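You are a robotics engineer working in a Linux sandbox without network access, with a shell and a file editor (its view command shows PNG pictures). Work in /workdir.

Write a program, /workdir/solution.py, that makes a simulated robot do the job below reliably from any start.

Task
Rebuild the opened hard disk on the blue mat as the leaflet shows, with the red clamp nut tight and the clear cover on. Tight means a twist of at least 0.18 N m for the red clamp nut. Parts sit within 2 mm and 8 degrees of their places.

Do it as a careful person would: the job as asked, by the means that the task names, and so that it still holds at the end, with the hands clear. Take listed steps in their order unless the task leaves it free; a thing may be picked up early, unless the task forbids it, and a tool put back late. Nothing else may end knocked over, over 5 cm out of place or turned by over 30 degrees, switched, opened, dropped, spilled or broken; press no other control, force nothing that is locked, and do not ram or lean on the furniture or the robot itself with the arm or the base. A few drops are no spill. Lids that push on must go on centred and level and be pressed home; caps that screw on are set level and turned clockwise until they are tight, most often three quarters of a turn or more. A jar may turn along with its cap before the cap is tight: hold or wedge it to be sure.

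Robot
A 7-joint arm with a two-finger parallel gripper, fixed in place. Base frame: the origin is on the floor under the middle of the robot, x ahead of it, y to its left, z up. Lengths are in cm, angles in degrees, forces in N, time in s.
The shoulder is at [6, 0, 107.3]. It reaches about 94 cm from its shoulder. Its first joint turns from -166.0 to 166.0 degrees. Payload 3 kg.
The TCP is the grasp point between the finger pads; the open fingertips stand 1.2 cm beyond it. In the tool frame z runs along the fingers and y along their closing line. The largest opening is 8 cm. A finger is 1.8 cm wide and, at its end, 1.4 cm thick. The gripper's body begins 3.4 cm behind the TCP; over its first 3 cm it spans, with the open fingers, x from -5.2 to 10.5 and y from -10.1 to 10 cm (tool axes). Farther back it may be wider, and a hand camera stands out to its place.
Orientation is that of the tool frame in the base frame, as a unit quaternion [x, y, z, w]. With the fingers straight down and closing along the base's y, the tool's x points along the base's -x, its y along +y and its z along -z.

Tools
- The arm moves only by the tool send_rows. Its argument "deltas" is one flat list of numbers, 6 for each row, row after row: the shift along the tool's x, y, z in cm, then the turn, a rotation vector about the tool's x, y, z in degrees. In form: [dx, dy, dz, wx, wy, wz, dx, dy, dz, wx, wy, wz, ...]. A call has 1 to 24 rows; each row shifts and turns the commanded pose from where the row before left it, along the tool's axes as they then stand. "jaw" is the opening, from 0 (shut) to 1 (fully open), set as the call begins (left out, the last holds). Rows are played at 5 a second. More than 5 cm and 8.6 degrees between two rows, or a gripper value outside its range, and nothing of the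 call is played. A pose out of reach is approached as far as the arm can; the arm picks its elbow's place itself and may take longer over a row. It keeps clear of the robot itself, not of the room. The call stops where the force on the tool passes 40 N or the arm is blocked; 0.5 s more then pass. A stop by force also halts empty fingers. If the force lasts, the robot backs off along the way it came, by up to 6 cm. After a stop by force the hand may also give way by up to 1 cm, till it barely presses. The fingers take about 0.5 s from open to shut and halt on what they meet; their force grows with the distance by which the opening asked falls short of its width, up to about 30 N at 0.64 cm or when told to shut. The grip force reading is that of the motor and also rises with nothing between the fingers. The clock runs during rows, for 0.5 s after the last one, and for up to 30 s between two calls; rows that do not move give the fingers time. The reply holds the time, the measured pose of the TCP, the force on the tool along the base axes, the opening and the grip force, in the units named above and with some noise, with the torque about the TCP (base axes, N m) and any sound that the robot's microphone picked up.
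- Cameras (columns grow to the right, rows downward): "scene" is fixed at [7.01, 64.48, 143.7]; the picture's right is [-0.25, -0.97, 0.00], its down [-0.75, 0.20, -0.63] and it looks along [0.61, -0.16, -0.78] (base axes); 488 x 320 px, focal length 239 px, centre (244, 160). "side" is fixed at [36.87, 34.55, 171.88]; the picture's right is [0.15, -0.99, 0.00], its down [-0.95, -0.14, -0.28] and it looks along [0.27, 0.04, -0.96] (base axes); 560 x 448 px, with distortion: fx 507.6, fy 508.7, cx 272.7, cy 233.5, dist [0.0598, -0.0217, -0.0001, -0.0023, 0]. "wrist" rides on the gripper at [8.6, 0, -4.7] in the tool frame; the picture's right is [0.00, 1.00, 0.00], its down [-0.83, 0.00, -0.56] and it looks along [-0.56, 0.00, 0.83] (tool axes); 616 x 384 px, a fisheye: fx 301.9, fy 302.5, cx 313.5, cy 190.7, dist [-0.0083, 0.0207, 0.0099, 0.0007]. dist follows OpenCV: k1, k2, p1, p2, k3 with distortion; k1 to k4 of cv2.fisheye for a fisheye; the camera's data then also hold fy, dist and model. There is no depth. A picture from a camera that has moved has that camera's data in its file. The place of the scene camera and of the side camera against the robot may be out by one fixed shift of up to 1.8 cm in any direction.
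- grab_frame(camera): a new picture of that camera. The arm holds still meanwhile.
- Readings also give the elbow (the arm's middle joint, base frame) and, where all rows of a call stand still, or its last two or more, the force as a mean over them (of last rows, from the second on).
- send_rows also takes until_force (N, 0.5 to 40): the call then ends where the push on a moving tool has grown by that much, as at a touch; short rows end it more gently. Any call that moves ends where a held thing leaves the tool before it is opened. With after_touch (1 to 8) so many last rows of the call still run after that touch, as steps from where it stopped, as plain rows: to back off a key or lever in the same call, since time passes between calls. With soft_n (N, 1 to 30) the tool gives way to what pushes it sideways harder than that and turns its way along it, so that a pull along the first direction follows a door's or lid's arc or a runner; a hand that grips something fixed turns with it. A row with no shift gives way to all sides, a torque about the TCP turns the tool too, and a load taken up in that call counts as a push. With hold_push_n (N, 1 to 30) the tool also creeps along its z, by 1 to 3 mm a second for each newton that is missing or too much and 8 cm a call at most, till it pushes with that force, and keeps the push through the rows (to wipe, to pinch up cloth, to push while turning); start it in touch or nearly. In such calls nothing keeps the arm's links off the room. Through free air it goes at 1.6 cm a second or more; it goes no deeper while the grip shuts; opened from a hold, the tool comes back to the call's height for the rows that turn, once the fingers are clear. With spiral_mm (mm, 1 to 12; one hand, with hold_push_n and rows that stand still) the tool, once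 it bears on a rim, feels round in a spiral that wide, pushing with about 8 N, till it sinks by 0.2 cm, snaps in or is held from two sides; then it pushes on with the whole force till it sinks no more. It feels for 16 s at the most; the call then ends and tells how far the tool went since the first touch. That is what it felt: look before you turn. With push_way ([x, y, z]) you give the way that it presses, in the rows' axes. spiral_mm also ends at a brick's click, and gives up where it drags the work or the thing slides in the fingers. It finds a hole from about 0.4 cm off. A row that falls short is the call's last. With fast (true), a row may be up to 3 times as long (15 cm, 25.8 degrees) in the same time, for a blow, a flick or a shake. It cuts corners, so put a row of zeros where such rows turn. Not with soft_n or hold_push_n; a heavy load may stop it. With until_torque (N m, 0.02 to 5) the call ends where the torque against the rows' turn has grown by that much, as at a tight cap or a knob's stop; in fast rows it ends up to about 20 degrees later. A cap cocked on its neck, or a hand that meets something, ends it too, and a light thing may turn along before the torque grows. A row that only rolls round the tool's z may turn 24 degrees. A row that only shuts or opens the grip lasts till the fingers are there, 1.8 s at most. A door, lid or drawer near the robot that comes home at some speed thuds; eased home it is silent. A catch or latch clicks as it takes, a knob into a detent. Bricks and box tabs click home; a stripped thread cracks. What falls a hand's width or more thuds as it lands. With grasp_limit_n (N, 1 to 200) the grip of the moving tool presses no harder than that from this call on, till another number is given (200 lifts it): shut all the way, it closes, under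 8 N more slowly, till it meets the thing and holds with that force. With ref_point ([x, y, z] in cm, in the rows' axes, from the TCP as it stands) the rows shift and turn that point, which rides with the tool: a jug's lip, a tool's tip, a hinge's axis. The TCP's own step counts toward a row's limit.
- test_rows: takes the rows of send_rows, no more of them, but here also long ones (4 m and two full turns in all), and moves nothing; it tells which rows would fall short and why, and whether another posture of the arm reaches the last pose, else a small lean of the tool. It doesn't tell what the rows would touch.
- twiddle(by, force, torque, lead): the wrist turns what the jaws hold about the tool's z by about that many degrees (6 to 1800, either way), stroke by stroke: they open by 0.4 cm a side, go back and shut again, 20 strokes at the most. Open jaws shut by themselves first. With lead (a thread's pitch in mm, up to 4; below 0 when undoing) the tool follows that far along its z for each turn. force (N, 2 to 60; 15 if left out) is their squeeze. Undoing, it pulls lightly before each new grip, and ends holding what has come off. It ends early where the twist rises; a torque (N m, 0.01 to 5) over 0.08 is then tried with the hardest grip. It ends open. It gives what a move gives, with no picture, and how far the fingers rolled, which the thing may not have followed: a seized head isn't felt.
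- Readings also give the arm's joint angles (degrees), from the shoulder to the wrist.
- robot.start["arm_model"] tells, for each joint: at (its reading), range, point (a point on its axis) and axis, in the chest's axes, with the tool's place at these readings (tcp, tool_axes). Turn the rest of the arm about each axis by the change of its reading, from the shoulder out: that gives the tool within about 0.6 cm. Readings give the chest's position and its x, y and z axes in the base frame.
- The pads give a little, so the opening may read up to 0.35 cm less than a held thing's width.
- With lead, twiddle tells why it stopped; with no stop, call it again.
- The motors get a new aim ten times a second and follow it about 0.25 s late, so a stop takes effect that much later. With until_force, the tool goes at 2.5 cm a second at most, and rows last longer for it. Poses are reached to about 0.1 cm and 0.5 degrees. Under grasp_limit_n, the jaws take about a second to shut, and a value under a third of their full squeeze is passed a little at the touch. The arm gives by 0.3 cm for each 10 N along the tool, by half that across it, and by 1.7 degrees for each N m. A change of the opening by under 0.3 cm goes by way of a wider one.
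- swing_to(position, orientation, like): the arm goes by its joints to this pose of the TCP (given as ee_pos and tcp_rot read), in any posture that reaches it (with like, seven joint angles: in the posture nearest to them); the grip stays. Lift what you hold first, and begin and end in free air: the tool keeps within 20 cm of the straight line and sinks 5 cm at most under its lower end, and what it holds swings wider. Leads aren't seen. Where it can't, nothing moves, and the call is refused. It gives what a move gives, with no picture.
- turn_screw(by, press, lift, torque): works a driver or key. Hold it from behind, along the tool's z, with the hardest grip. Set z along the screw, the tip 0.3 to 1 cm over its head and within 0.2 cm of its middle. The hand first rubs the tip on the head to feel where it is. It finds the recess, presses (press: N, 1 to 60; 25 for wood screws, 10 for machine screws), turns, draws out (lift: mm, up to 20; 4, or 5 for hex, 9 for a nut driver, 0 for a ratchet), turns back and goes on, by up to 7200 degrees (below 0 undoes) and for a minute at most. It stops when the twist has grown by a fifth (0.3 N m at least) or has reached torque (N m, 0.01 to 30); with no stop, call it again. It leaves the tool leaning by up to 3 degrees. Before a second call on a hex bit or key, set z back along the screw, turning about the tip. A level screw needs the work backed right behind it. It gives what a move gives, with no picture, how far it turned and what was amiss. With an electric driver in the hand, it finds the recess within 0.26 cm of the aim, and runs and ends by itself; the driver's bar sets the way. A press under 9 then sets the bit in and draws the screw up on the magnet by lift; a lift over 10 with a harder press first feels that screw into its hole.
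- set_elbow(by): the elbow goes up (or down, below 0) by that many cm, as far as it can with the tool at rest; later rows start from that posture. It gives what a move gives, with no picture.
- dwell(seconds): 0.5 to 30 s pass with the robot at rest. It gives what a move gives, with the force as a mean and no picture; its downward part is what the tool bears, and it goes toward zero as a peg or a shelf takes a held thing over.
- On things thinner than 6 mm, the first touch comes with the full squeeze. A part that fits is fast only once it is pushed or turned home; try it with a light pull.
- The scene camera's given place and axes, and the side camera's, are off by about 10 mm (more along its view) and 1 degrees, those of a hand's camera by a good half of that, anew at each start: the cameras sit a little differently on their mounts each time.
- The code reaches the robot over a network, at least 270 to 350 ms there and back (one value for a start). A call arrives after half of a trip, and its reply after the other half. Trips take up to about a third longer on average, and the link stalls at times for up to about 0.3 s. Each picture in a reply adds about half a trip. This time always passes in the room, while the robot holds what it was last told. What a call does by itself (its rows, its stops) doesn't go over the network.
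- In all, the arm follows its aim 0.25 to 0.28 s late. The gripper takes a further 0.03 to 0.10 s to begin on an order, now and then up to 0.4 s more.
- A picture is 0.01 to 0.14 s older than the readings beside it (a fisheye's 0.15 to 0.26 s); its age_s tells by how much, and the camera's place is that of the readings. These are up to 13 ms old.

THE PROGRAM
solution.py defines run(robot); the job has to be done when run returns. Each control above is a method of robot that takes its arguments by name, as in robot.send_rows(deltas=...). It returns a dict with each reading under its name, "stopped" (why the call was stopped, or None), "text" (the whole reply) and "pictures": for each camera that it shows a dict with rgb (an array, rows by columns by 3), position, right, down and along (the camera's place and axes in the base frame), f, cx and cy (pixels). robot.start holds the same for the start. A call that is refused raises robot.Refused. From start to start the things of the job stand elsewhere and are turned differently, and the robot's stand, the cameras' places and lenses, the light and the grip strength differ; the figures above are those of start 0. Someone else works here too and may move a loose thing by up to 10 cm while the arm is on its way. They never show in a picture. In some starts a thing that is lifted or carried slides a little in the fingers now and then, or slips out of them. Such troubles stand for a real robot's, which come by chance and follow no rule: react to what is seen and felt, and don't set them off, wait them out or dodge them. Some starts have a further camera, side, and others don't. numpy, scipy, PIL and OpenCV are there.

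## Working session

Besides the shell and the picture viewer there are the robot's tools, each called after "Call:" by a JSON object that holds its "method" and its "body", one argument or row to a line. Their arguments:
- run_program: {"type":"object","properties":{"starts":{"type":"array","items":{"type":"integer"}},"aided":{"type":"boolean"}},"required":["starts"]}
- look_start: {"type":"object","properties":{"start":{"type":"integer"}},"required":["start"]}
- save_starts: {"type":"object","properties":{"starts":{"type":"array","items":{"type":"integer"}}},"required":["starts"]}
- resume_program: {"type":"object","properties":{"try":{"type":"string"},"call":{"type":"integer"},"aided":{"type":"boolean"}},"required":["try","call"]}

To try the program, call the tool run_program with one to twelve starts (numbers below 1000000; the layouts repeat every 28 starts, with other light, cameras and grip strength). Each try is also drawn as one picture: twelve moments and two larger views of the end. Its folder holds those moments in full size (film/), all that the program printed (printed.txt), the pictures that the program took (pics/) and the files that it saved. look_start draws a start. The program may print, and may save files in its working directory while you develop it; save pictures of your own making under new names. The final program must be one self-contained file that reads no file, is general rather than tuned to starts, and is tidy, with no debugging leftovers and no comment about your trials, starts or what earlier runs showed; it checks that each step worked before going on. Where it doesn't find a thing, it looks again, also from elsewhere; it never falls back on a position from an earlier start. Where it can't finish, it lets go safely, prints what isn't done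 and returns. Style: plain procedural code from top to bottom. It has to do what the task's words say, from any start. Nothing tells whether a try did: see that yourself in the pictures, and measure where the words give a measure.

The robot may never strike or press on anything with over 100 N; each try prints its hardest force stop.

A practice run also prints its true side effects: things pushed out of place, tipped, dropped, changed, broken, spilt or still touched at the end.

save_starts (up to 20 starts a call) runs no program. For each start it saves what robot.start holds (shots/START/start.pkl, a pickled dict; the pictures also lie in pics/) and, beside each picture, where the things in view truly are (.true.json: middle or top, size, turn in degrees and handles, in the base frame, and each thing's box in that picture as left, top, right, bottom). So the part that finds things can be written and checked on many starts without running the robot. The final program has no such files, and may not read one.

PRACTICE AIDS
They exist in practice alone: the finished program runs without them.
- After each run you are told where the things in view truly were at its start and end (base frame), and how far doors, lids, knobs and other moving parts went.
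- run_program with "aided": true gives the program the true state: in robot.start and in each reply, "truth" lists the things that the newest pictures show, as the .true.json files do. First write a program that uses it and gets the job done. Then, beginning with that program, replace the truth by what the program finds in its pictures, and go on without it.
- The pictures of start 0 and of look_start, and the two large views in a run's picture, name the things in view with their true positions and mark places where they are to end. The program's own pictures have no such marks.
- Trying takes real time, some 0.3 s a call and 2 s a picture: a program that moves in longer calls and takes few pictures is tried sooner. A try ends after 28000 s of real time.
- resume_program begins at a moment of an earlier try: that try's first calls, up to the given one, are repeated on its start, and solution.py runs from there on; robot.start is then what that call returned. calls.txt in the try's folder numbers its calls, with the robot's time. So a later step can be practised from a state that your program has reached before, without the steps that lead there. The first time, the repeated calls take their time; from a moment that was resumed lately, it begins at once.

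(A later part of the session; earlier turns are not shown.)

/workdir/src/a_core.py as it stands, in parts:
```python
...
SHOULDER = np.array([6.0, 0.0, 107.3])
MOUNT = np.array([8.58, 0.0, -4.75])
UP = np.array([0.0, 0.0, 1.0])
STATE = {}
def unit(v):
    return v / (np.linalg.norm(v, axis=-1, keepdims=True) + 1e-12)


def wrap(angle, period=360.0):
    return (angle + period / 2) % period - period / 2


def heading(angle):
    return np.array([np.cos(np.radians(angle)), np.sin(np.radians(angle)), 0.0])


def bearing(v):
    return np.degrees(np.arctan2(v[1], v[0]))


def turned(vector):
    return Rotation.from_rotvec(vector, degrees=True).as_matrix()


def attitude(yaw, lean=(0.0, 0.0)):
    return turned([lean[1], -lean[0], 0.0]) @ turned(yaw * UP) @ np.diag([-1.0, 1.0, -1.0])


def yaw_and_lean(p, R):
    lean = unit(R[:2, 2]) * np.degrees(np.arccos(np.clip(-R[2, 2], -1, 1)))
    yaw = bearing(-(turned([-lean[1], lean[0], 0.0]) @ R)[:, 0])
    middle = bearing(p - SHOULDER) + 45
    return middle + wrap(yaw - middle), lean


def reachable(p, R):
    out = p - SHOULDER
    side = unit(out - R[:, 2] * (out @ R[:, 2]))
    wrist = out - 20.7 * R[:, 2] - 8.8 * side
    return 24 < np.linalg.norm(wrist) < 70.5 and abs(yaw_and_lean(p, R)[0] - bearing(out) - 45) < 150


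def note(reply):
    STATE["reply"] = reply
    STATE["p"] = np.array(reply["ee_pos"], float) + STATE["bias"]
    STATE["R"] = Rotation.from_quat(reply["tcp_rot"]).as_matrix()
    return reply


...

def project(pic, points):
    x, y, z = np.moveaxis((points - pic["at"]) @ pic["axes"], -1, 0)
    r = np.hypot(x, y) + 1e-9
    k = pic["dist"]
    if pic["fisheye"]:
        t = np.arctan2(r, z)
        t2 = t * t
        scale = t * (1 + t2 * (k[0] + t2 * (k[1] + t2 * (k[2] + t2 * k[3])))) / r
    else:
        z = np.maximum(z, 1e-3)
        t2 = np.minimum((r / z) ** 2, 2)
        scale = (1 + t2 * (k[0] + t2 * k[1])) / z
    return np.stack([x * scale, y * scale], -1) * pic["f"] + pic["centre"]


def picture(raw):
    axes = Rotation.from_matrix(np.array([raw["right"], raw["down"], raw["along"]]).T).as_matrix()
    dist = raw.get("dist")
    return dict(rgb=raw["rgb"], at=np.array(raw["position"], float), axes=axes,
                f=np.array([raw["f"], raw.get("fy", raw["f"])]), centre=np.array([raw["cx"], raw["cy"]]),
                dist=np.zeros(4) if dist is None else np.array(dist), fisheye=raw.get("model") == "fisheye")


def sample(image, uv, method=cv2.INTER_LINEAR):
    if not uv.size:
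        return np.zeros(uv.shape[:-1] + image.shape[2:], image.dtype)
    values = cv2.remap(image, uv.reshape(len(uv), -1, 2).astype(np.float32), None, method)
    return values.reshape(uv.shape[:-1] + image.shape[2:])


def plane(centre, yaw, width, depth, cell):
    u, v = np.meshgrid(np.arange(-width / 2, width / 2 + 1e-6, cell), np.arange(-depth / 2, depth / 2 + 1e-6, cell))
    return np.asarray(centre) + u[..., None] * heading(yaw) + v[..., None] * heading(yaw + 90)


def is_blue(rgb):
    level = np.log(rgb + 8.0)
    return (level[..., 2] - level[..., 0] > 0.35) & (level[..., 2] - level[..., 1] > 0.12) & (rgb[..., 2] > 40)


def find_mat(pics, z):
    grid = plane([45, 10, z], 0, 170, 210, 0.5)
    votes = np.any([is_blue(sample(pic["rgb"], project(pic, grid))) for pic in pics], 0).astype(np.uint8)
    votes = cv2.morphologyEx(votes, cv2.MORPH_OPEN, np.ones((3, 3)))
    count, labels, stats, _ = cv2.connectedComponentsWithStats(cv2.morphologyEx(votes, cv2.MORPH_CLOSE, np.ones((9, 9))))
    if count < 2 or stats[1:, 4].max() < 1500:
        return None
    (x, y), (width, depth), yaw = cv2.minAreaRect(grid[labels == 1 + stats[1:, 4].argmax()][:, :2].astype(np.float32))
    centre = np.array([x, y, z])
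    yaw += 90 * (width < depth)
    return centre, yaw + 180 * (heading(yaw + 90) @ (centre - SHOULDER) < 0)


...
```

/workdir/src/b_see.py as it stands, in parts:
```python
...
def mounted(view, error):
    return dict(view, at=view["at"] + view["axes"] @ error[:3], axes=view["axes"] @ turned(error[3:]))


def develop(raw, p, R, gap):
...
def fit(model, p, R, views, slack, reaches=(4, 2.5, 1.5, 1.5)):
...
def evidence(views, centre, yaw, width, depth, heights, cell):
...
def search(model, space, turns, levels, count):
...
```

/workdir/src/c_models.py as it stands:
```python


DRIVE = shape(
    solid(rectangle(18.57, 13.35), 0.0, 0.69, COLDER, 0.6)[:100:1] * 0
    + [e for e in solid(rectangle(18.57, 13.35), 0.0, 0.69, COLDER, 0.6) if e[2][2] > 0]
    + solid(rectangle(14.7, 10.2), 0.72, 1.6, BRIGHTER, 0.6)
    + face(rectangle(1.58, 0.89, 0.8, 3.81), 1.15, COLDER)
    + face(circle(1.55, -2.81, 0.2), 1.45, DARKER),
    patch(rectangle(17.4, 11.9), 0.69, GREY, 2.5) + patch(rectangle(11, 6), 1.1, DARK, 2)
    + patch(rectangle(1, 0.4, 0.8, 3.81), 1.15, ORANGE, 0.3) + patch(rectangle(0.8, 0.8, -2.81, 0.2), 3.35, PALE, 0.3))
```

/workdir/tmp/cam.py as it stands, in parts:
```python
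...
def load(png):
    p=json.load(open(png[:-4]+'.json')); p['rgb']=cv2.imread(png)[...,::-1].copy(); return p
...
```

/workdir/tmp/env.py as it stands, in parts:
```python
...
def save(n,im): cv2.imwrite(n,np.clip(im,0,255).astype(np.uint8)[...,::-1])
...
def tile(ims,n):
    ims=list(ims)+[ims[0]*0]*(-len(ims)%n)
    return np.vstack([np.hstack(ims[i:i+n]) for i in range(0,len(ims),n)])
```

View /workdir/tmp/a.png

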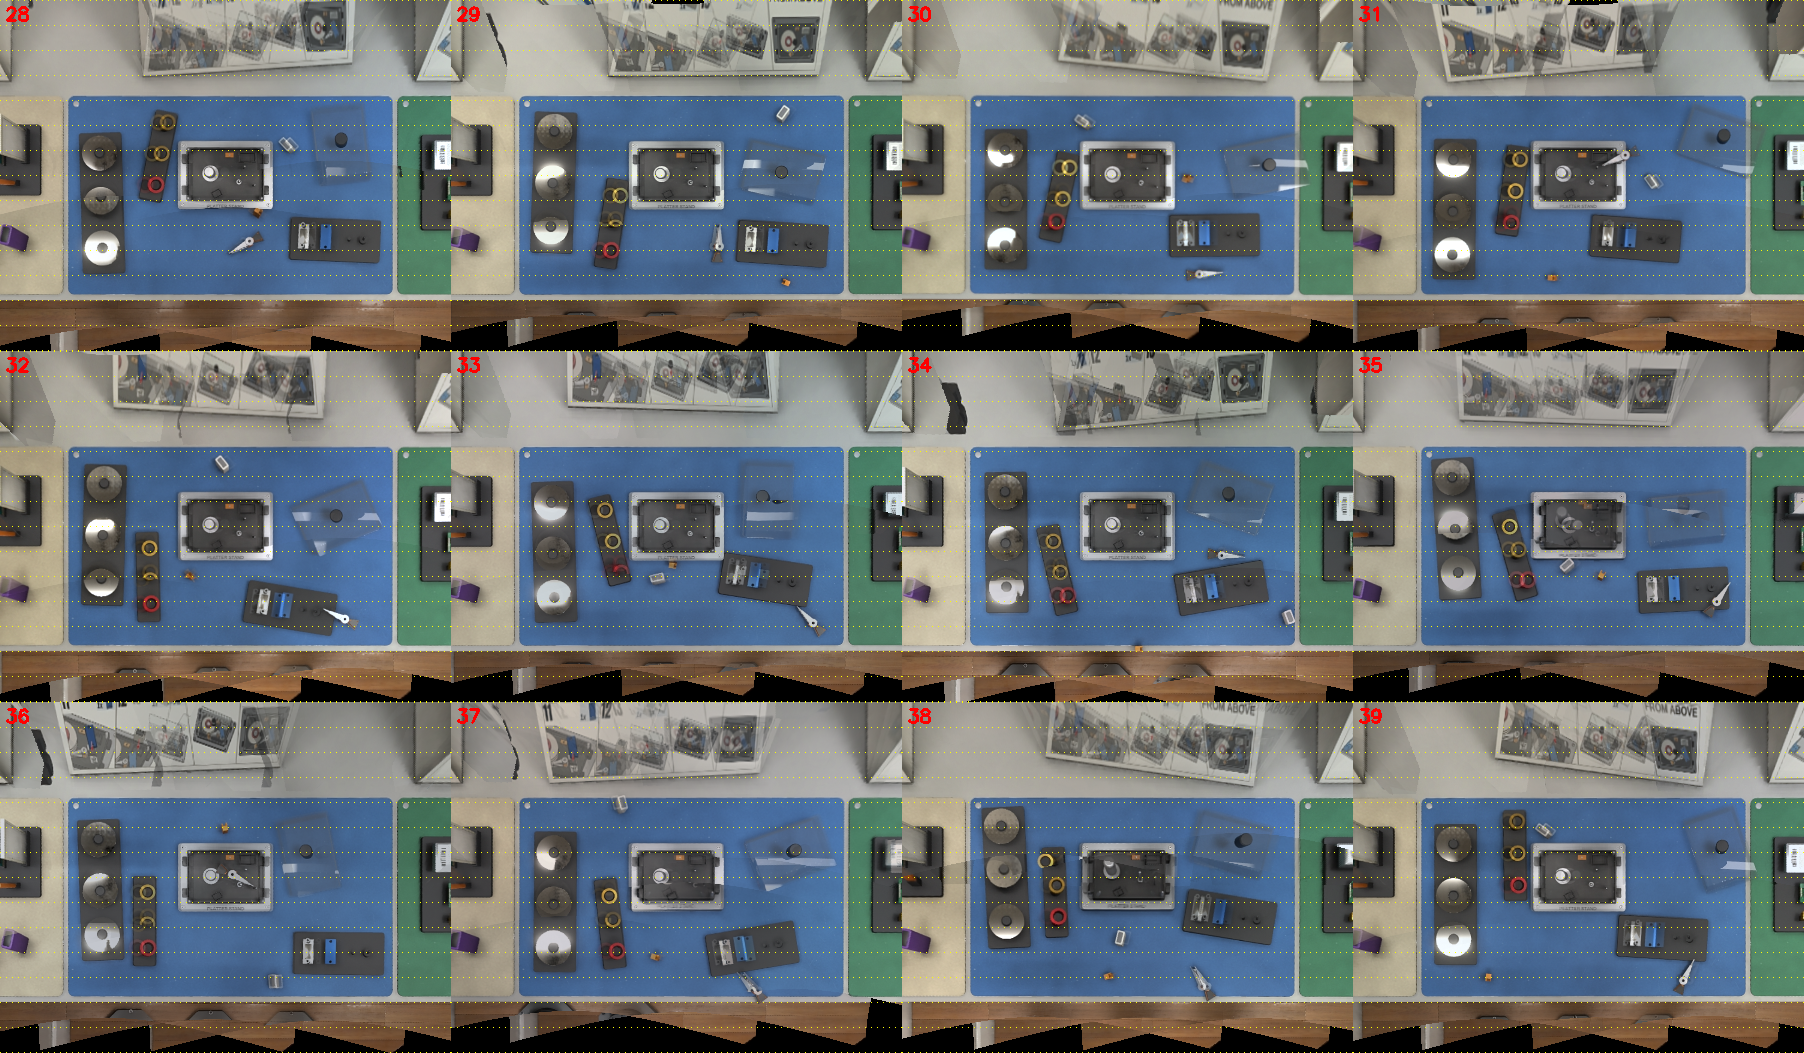

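```bash
cd /workdir; ls runs/008_start0/film; cat > tmp/q.py <<'E'
exec(open('/workdir/tmp/env.py').read())
out=[]
for s in (1,2,10,13,15,19,21,24):
    d=pickle.load(open(f'shots/{s}/start.pkl','rb')); v=picture(d['pictures']['scene']); p=np.array(d['ee_pos']); R=Rotation.from_quat(d['tcp_rot']).as_matrix()
    c=project(v,(p+[0,0,8])[None])[0]; z=4; n=110
    M=np.float32([[z,0,z*(n/2-c[0])],[0,z,z*(n/2-c[1])]]); im=cv2.warpAffine(v['rgb'],M,(n*z,n*z),flags=cv2.INTER_CUBIC)
    K=np.array([(x,y,-3.4) for x,y in ((-5.2,-10),(10.5,-10),(10.5,10),(-5.2,10))]); uv=project(v,p+K@R.T)@M[:,:2].T+M[:,2]
    cv2.polylines(im,[uv.astype(np.int32)],True,(255,0,0),1); out.append(im)
save('tmp/a.png',tile(out,4))
E
python3 tmp/q.py
```

```text
00_0s.png
01_22s.png
02_47s.png
03_66s.png
04_94s.png
05_118s.png
06_148s.png
07_183s.png
08_230s.png
09_329s.png
10_407s.png
11_478s.png
```

View /workdir/tmp/a.png

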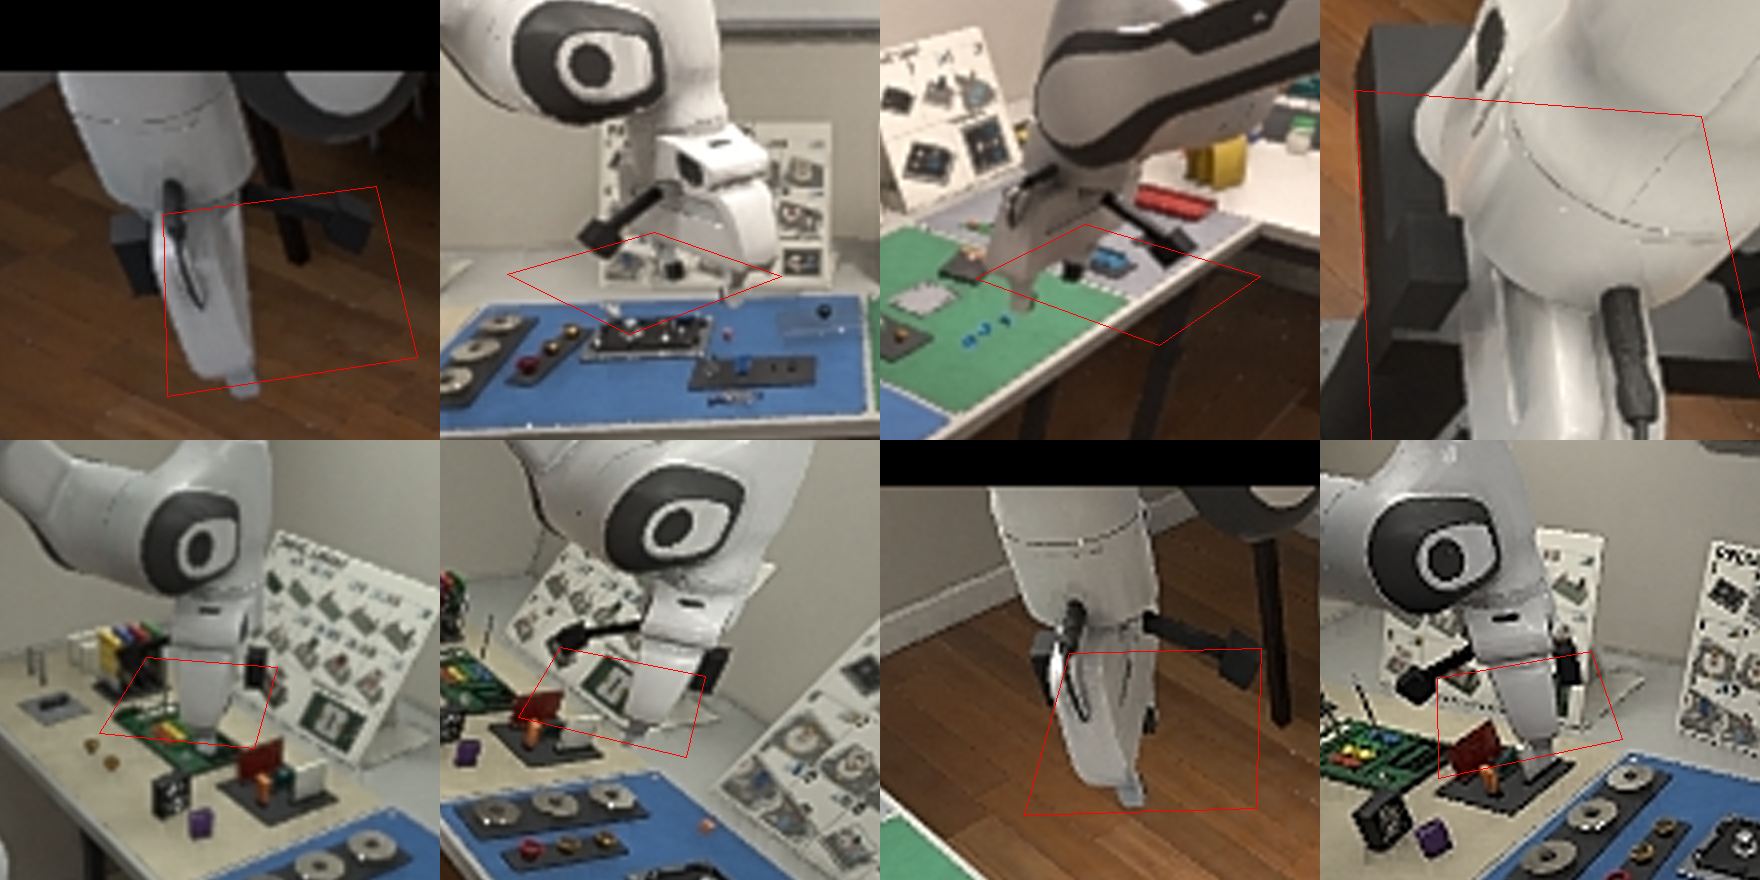

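```bash
cd /workdir; python3 - <<'E'
s=open('/workdir/src/a_core.py').read()
a=s.index('def note(reply)'); b=s.index('def project(')
s=s[:a]+s[b:]
a=s.index('def find_mat(')
s=s[:a].rstrip()+'\n'
open('/workdir/src/a_core.py','w').write(s)
E
cat > src/d_move.py <<'E'


def block(xs, ys, zs):
    return np.stack(np.meshgrid(xs, ys, zs), -1).reshape(-1, 3)


BODY = np.vstack([block(np.linspace(-2.2, 2.2, 5), np.linspace(-10.2, 10.2, 21), [-3.4]),
                  block([-3.2, 3.2], [-10.2, 0, 10.2], [-7, -10]),
                  block(np.linspace(7, 10.6, 4), np.linspace(-2, 2, 5), [-3.4]),
                  block([-5.3, -4], np.linspace(-3, 3, 5), [-4.2]),
                  block([-6, 6], [-6, 6], [-14, -24])])


def fingers(narrow, wide):
    points = [block(np.linspace(-0.9, 0.9, 7), np.linspace(narrow / 2, wide / 2 + thickness, 7), [z])
              for z, thickness in ((1.2, 1.4), (0.4, 1.6), (-0.4, 1.9), (-1.4, 2.2), (-2.4, 2.5))]
    return np.vstack(points + [half * (1, -1, 1) for half in points])


def on_mat(points):
    return (points - STATE["mat"]["p"]) @ STATE["mat"]["R"]


def leaflet_gap(points):
    local = on_mat(points)
    return (STATE["mat"]["size"][1] / 2 + 3.0 + 0.25 * local[..., 2] - local[..., 1]).min(-1)


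def note(reply):
    STATE["reply"] = reply
    STATE["p"] = np.array(reply["ee_pos"], float) + STATE["bias"]
    STATE["R"] = Rotation.from_quat(reply["tcp_rot"]).as_matrix()
    return reply


def as_numbers(p, R):
    return np.r_[p, np.hstack(yaw_and_lean(p, R))]


def between(a, b, step):
    count = int(max(np.linalg.norm(b[:3] - a[:3]) / step, np.linalg.norm(b[3:] - a[3:]) / 7.8)) + 1
    return list(np.linspace(a, b, count + 1)[1:])


def follow(robot, path, step=4.5, still=0, **options):
    p, R = STATE["aim"]
    last, rows = as_numbers(p, R), []
    for waypoint in path:
        for q in between(last, waypoint, step):
            R1 = attitude(q[3], q[4:])
            rows.append(np.r_[R.T @ (q[:3] - p), Rotation.from_matrix(R.T @ R1).as_rotvec(degrees=True)])
            p, R = q[:3], R1
        last = waypoint
    rows += [np.zeros(6)] * still
    for i in range(0, len(rows), 24):
        reply = note(robot.send_rows(deltas=np.concatenate(rows[i:i + 24]).tolist(), **options))
        if reply["stopped"]:
            break
    arrived = not reply["stopped"] and np.linalg.norm(STATE["p"] - p) < 0.6
    STATE["aim"] = (p, R) if arrived else (STATE["p"], STATE["R"])
    return arrived


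def move(robot, p, R=None, **options):
    return follow(robot, [as_numbers(p, STATE["aim"][1] if R is None else R)], **options)


def travel(robot, p, R, load=np.zeros((0, 3)), **options):
    body = np.vstack([BODY, fingers(0, 8), load])
    start, goal = as_numbers(*STATE["aim"]), as_numbers(p, R)
    path = []
    for q in [start] + between(start, goal, 3.5):
        q, R1 = q.copy(), attitude(q[3], q[4:])
        q[2] = max(q[2], STATE["mat"]["p"][2] + 5.0 - (body @ R1[2]).min())
        if path:
            q[:3] += min(leaflet_gap(q[:3] + body @ R1.T) - 0.3, 0) * STATE["mat"]["R"][:, 1]
            while np.linalg.norm(q[:2]) > 60 and not reachable(q[:3], R1, 71):
                q[:2] -= 0.3 * unit(q[:2] - SHOULDER[:2])
        path.append(q)
    path = [q for q in path + [goal] if np.abs(q - start).max() > 1e-3]
    return follow(robot, [q for q, before in zip(path, [start] + path) if np.abs(q - before).max() > 1e-3], still=2, **options)


def snap(robot):
    raw = robot.grab_frame(camera="wrist")["pictures"]["wrist"]
    view = develop(raw, STATE["p"], STATE["R"], STATE["reply"]["finger_gap"])
    return dict(view, tool=(STATE["p"], STATE["R"]), given=raw["position"])


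def look(robot, target, count, distance=13.5, pitch=0.0, earlier=()):
    local = MOUNT + distance * np.array([-0.438, 0, 0.899])
    outward = unit((target - SHOULDER)[:2])
    body = np.vstack([BODY, fingers(8, 8)])
    options = []
    for yaw in range(0, 360, 15):
        for lean in range(0, 41, 5):
            R = attitude(yaw, lean * outward + pitch * heading(yaw)[:2])
            p = target - R @ local
            p[2] = max(p[2], STATE["mat"]["p"][2] + 5.0 - (body @ R[2]).min())
            if reachable(p, R) and leaflet_gap(p + body @ R.T) > 0.5:
                options.append((p, R, unit(p + R @ MOUNT - target), lean))
                break
    views = []
    while options and len(views) < count:
        rays = [unit(view["at"] - target) for view in views + list(earlier)]
        now = as_numbers(*STATE["aim"])
        costs = [lean / 3 + np.degrees(np.arccos(ray[2])) / 3 + abs(as_numbers(p, R)[3] - now[3]) / 12
                 - min([32] + [np.degrees(np.linalg.norm(ray - other)) for other in rays]) for p, R, ray, lean in options]
        p, R, _, _ = options.pop(int(np.argmin(costs)))
        travel(robot, p, R, jaw=1)
        views.append(snap(robot))
    return views


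def find_mat(views, z):
    grid = plane([45, 10, z], 0, 170, 210, 0.5)
    votes = np.any([is_blue(sample(view["rgb"], project(view, grid))) for view in views], 0).astype(np.uint8)
    votes = cv2.morphologyEx(votes, cv2.MORPH_OPEN, np.ones((5, 5)))
    count, labels, stats, _ = cv2.connectedComponentsWithStats(votes)
    if count < 2 or stats[1:, 4].max() < 1500:
        return None
    (x, y), size, yaw = cv2.minAreaRect(grid[labels == 1 + stats[1:, 4].argmax()][:, :2].astype(np.float32))
    centre = np.array([x, y, z])
    yaw += 90 * (size[0] < size[1])
    yaw += 180 * (heading(yaw + 90) @ (centre - SHOULDER) < 0)
    return dict(p=centre, R=turned(yaw * UP), yaw=yaw, size=(max(size), min(size)))


def survey(robot, shift=0.0):
    mat, views = STATE["mat"], []
    for u, v in ((-21, -17), (-21, 1), (0, 1), (21, 1), (21, -17), (0, -17)):
        camera = mat["p"] + mat["R"] @ (u + shift, v + shift, 24)
        outward = unit((camera - SHOULDER)[:2])
        poses = [(camera - back * np.r_[outward, 0.3] - R @ MOUNT, R) for back in range(0, 30, 2)
                 for R in (attitude(mat["yaw"] + 90, lean * outward - 12 * heading(mat["yaw"] + 90)[:2]) for lean in (0, 7, 14))]
        travel(robot, *next((pose for pose in poses if reachable(*pose)), poses[-1]), jaw=1)
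        views.append(snap(robot))
    return views


def calibrate(robot, views):
    mat = STATE["mat"]
    space = evidence(views, mat["p"], mat["yaw"], 46, 32, mat["p"][2] + np.arange(-3, 6.1, 0.6), 0.3)
    drive = search(DRIVE, space, [turned(a * UP) for a in range(0, 360, 3)], mat["p"][2] + np.array([-3.1, 3.1]), 1)[0]
    drive = fit(DRIVE, drive["p"], drive["R"], views, [2, 2, 2, 0.01, 0.01, 5, 1, 1, 2, 1, 1, 1], (10, 7, 5, 3, 2, 1.5))
    if drive["support"] < 0.4 or drive["colour"] < 0.6:
        return None
    close = look(robot, drive["p"] + UP, 4, 13)
    close += look(robot, drive["p"] + UP, 4, 17, -20, close)
    rough = drive["change"][6:]
    drive = fit(DRIVE, drive["p"], drive["R"], [mounted(view, rough) for view in views + close],
                [2, 2, 2, 0.01, 0.01, 5, 1, 1, 2, 1, 1, 1], (14, 10, 7, 5, 3, 2, 1.5, 1.5))
    if drive["support"] < 0.5:
        return None
    axes = turned(rough[3:])
    error = np.r_[rough[:3] + axes @ drive["change"][6:9],
                  Rotation.from_matrix(axes @ turned(drive["change"][9:])).as_rotvec(degrees=True)]
    rows = np.vstack([np.c_[np.eye(3), view["tool"][1]] for view in views + close])
    gaps = np.concatenate([view["given"] - view["tool"][0] - view["tool"][1] @ MOUNT for view in views + close])
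    STATE["bias"] = STATE["bias"] + np.linalg.lstsq(rows, gaps, rcond=None)[0][:3]
    STATE["camera error"] = error
    STATE["aim"] = STATE["aim"][0] + note(STATE["reply"])["ee_pos"] * np.array(0), STATE["aim"][1]
    return drive, [mounted(view, error) for view in views + close]


def begin(robot):
    STATE.update({"bias": np.zeros(3), "camera error": np.zeros(6), "gain": np.ones(3, np.float32)})
    note(robot.start)
    STATE["aim"] = STATE["p"], STATE["R"]
    STATE["mat"] = find_mat([picture(raw) for raw in robot.start["pictures"].values()], 75.2)
E
python3 - <<'E'
s=open('/workdir/src/a_core.py').read()
s=s.replace('def reachable(p, R):','def reachable(p, R, limit=70.3):').replace('np.linalg.norm(wrist) < 70.5','np.linalg.norm(wrist) < limit')
open('/workdir/src/a_core.py','w').write(s)
s=open('/workdir/src/d_move.py').read()
s=s.replace('''    STATE["bias"] = STATE["bias"] + np.linalg.lstsq(rows, gaps, rcond=None)[0][:3]
    STATE["camera error"] = error
    STATE["aim"] = STATE["aim"][0] + note(STATE["reply"])["ee_pos"] * np.array(0), STATE["aim"][1]
''','''    STATE["bias"] = np.linalg.lstsq(rows, gaps, rcond=None)[0][:3]
    STATE["camera error"] = error
    STATE["aim"] = STATE["aim"][0] + STATE["bias"], STATE["aim"][1]
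    note(STATE["reply"])
''')
s=s.replace('''            while np.linalg.norm(q[:2]) > 60 and not reachable(q[:3], R1, 71):''','''            while np.linalg.norm(q[:2]) > 60 and wrist_distance(q[:3], R1) > 71:''')
open('/workdir/src/d_move.py','w').write(s)
s=open('/workdir/src/a_core.py').read()
a=s.index('def reachable('); b=s.index('def project(')
s=s[:a]+'''def wrist_distance(p, R):
    out = p - SHOULDER
    return np.linalg.norm(out - 20.7 * R[:, 2] - 8.8 * unit(out - R[:, 2] * (out @ R[:, 2])))


def reachable(p, R):
    return 24 < wrist_distance(p, R) < 70.4 and abs(yaw_and_lean(p, R)[0] - bearing(p - SHOULDER) - 45) < 150


'''+s[b:]
open('/workdir/src/a_core.py','w').write(s)
E
cat > src/x_collect.py <<'E'

import pickle, time
LOG=[]
def snap(robot):
    r=robot.grab_frame(camera='wrist'); raw=r['pictures']['wrist']; r['last']=STATE['reply']; r['tag']=STATE.get('tag'); LOG.append(r)
    for t in r.get('truth',[]): STATE['truth'][(t['name'],)+(tuple(np.round(np.array(t['centre'])/3)) if t['name'] in('platter','spacer ring','parts board') else ())]=t
    e=STATE['p']-STATE['aim'][0]
    view=develop(raw,STATE['p'],STATE['R'],STATE['reply']['finger_gap'])
    return dict(view,tool=(STATE['p'],STATE['R']),given=raw['position'])
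_f=follow
def follow(robot,path,**k):
    ok=_f(robot,path,**k)
    if not ok: print('short',STATE.get('tag'),np.round(path[-1],1),np.round(as_numbers(STATE['p'],STATE['R']),1),STATE['reply']['stopped'],STATE['reply']['joint angles'])
    return ok
def run(robot):
    t0=time.time(); STATE['truth']={}
    begin(robot); STATE['tag']='survey'
    views=survey(robot); STATE['tag']='drive'
    drive,views=calibrate(robot,views)
    STATE['mat']=find_mat(views[:6],drive['p'][2])
    print(drive['p'].round(2),STATE['camera error'].round(2),STATE['bias'].round(2),round(drive['support'],2),np.round(STATE['mat']['size'],1))
    names=('platter','spacer ring','red clamp nut','orange head ramp','white air filter','head stack','silver magnet yoke','blue magnet yoke','clear service cover')
    for n in names:
        for k,t in [(k,t) for k,t in STATE['truth'].items() if t['name']==n][:2]:
            STATE['tag']=(n,t['centre'])
            look(robot,np.array(t['centre']),3,17 if 'cover' in n else 13.5)
    pickle.dump(dict(log=LOG,drive=drive,error=STATE['camera error'],bias=STATE['bias'],mat=STATE['mat']),open('data.pkl','wb'))
    print('real',round(time.time()-t0),STATE['reply']['clock'])
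E
cat src/a_core.py src/b_see.py src/c_models.py src/d_move.py src/x_collect.py > solution.py; python3 - <<'E'
import sys; sys.path.insert(0,'/workdir')
from solution import *
import pickle
for i in range(28):
    d=pickle.load(open(f'/workdir/shots/{i}/start.pkl','rb'))
    m=find_mat([picture(p) for k,p in d['pictures'].items() if k!='side'],75.2)
    print(i,m['p'][:2].round(0),round(wrap(m['yaw'])),np.round(m['size']),end='; ')
E
```

```text
0 [60. 42.] -44 [68. 43.]; 1 [57. 38.] -45 [65. 42.]; 2 [59. 31.] -46 [66. 45.]; 3 [53. 43.] -44 [66. 41.]; 4 [55. 40.] -46 [68. 43.]; 5 [60. 42.] -45 [69. 49.]; 6 [56. 33.] -44 [66. 41.]; 7 [31. 66.] 0 [66. 40.]; 8 [49. 38.] -45 [65. 41.]; 9 [43. 57.] 0 [68. 42.]; 10 [78. -7.] -90 [66. 43.]; 11 [54. 40.] -45 [70. 42.]; 12 [42. 44.] -45 [66. 41.]; 13 [53. 39.] -44 [64. 40.]; 14 [64. 40.] -45 [68. 45.]; 15 [59. 28.] -45 [66. 40.]; 16 [61. 35.] -45 [65. 42.]; 17 [53. 36.] -45 [67. 44.]; 18 [60. 41.] -45 [66. 41.]; 19 [56. 32.] -46 [68. 42.]; 20 [63. 38.] -45 [65. 41.]; 21 [42. 43.] -46 [64. 42.]; 22 [56. 49.] -45 [72. 47.]; 23 [66. 34.] -45 [65. 40.]; 24 [57. 28.] -45 [66. 41.]; 25 [67. 38.] -45 [67. 44.]; 26 [67. 28.] -45 [66. 42.]; 27 [65. 37.] -45 [68. 40.]; 
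```

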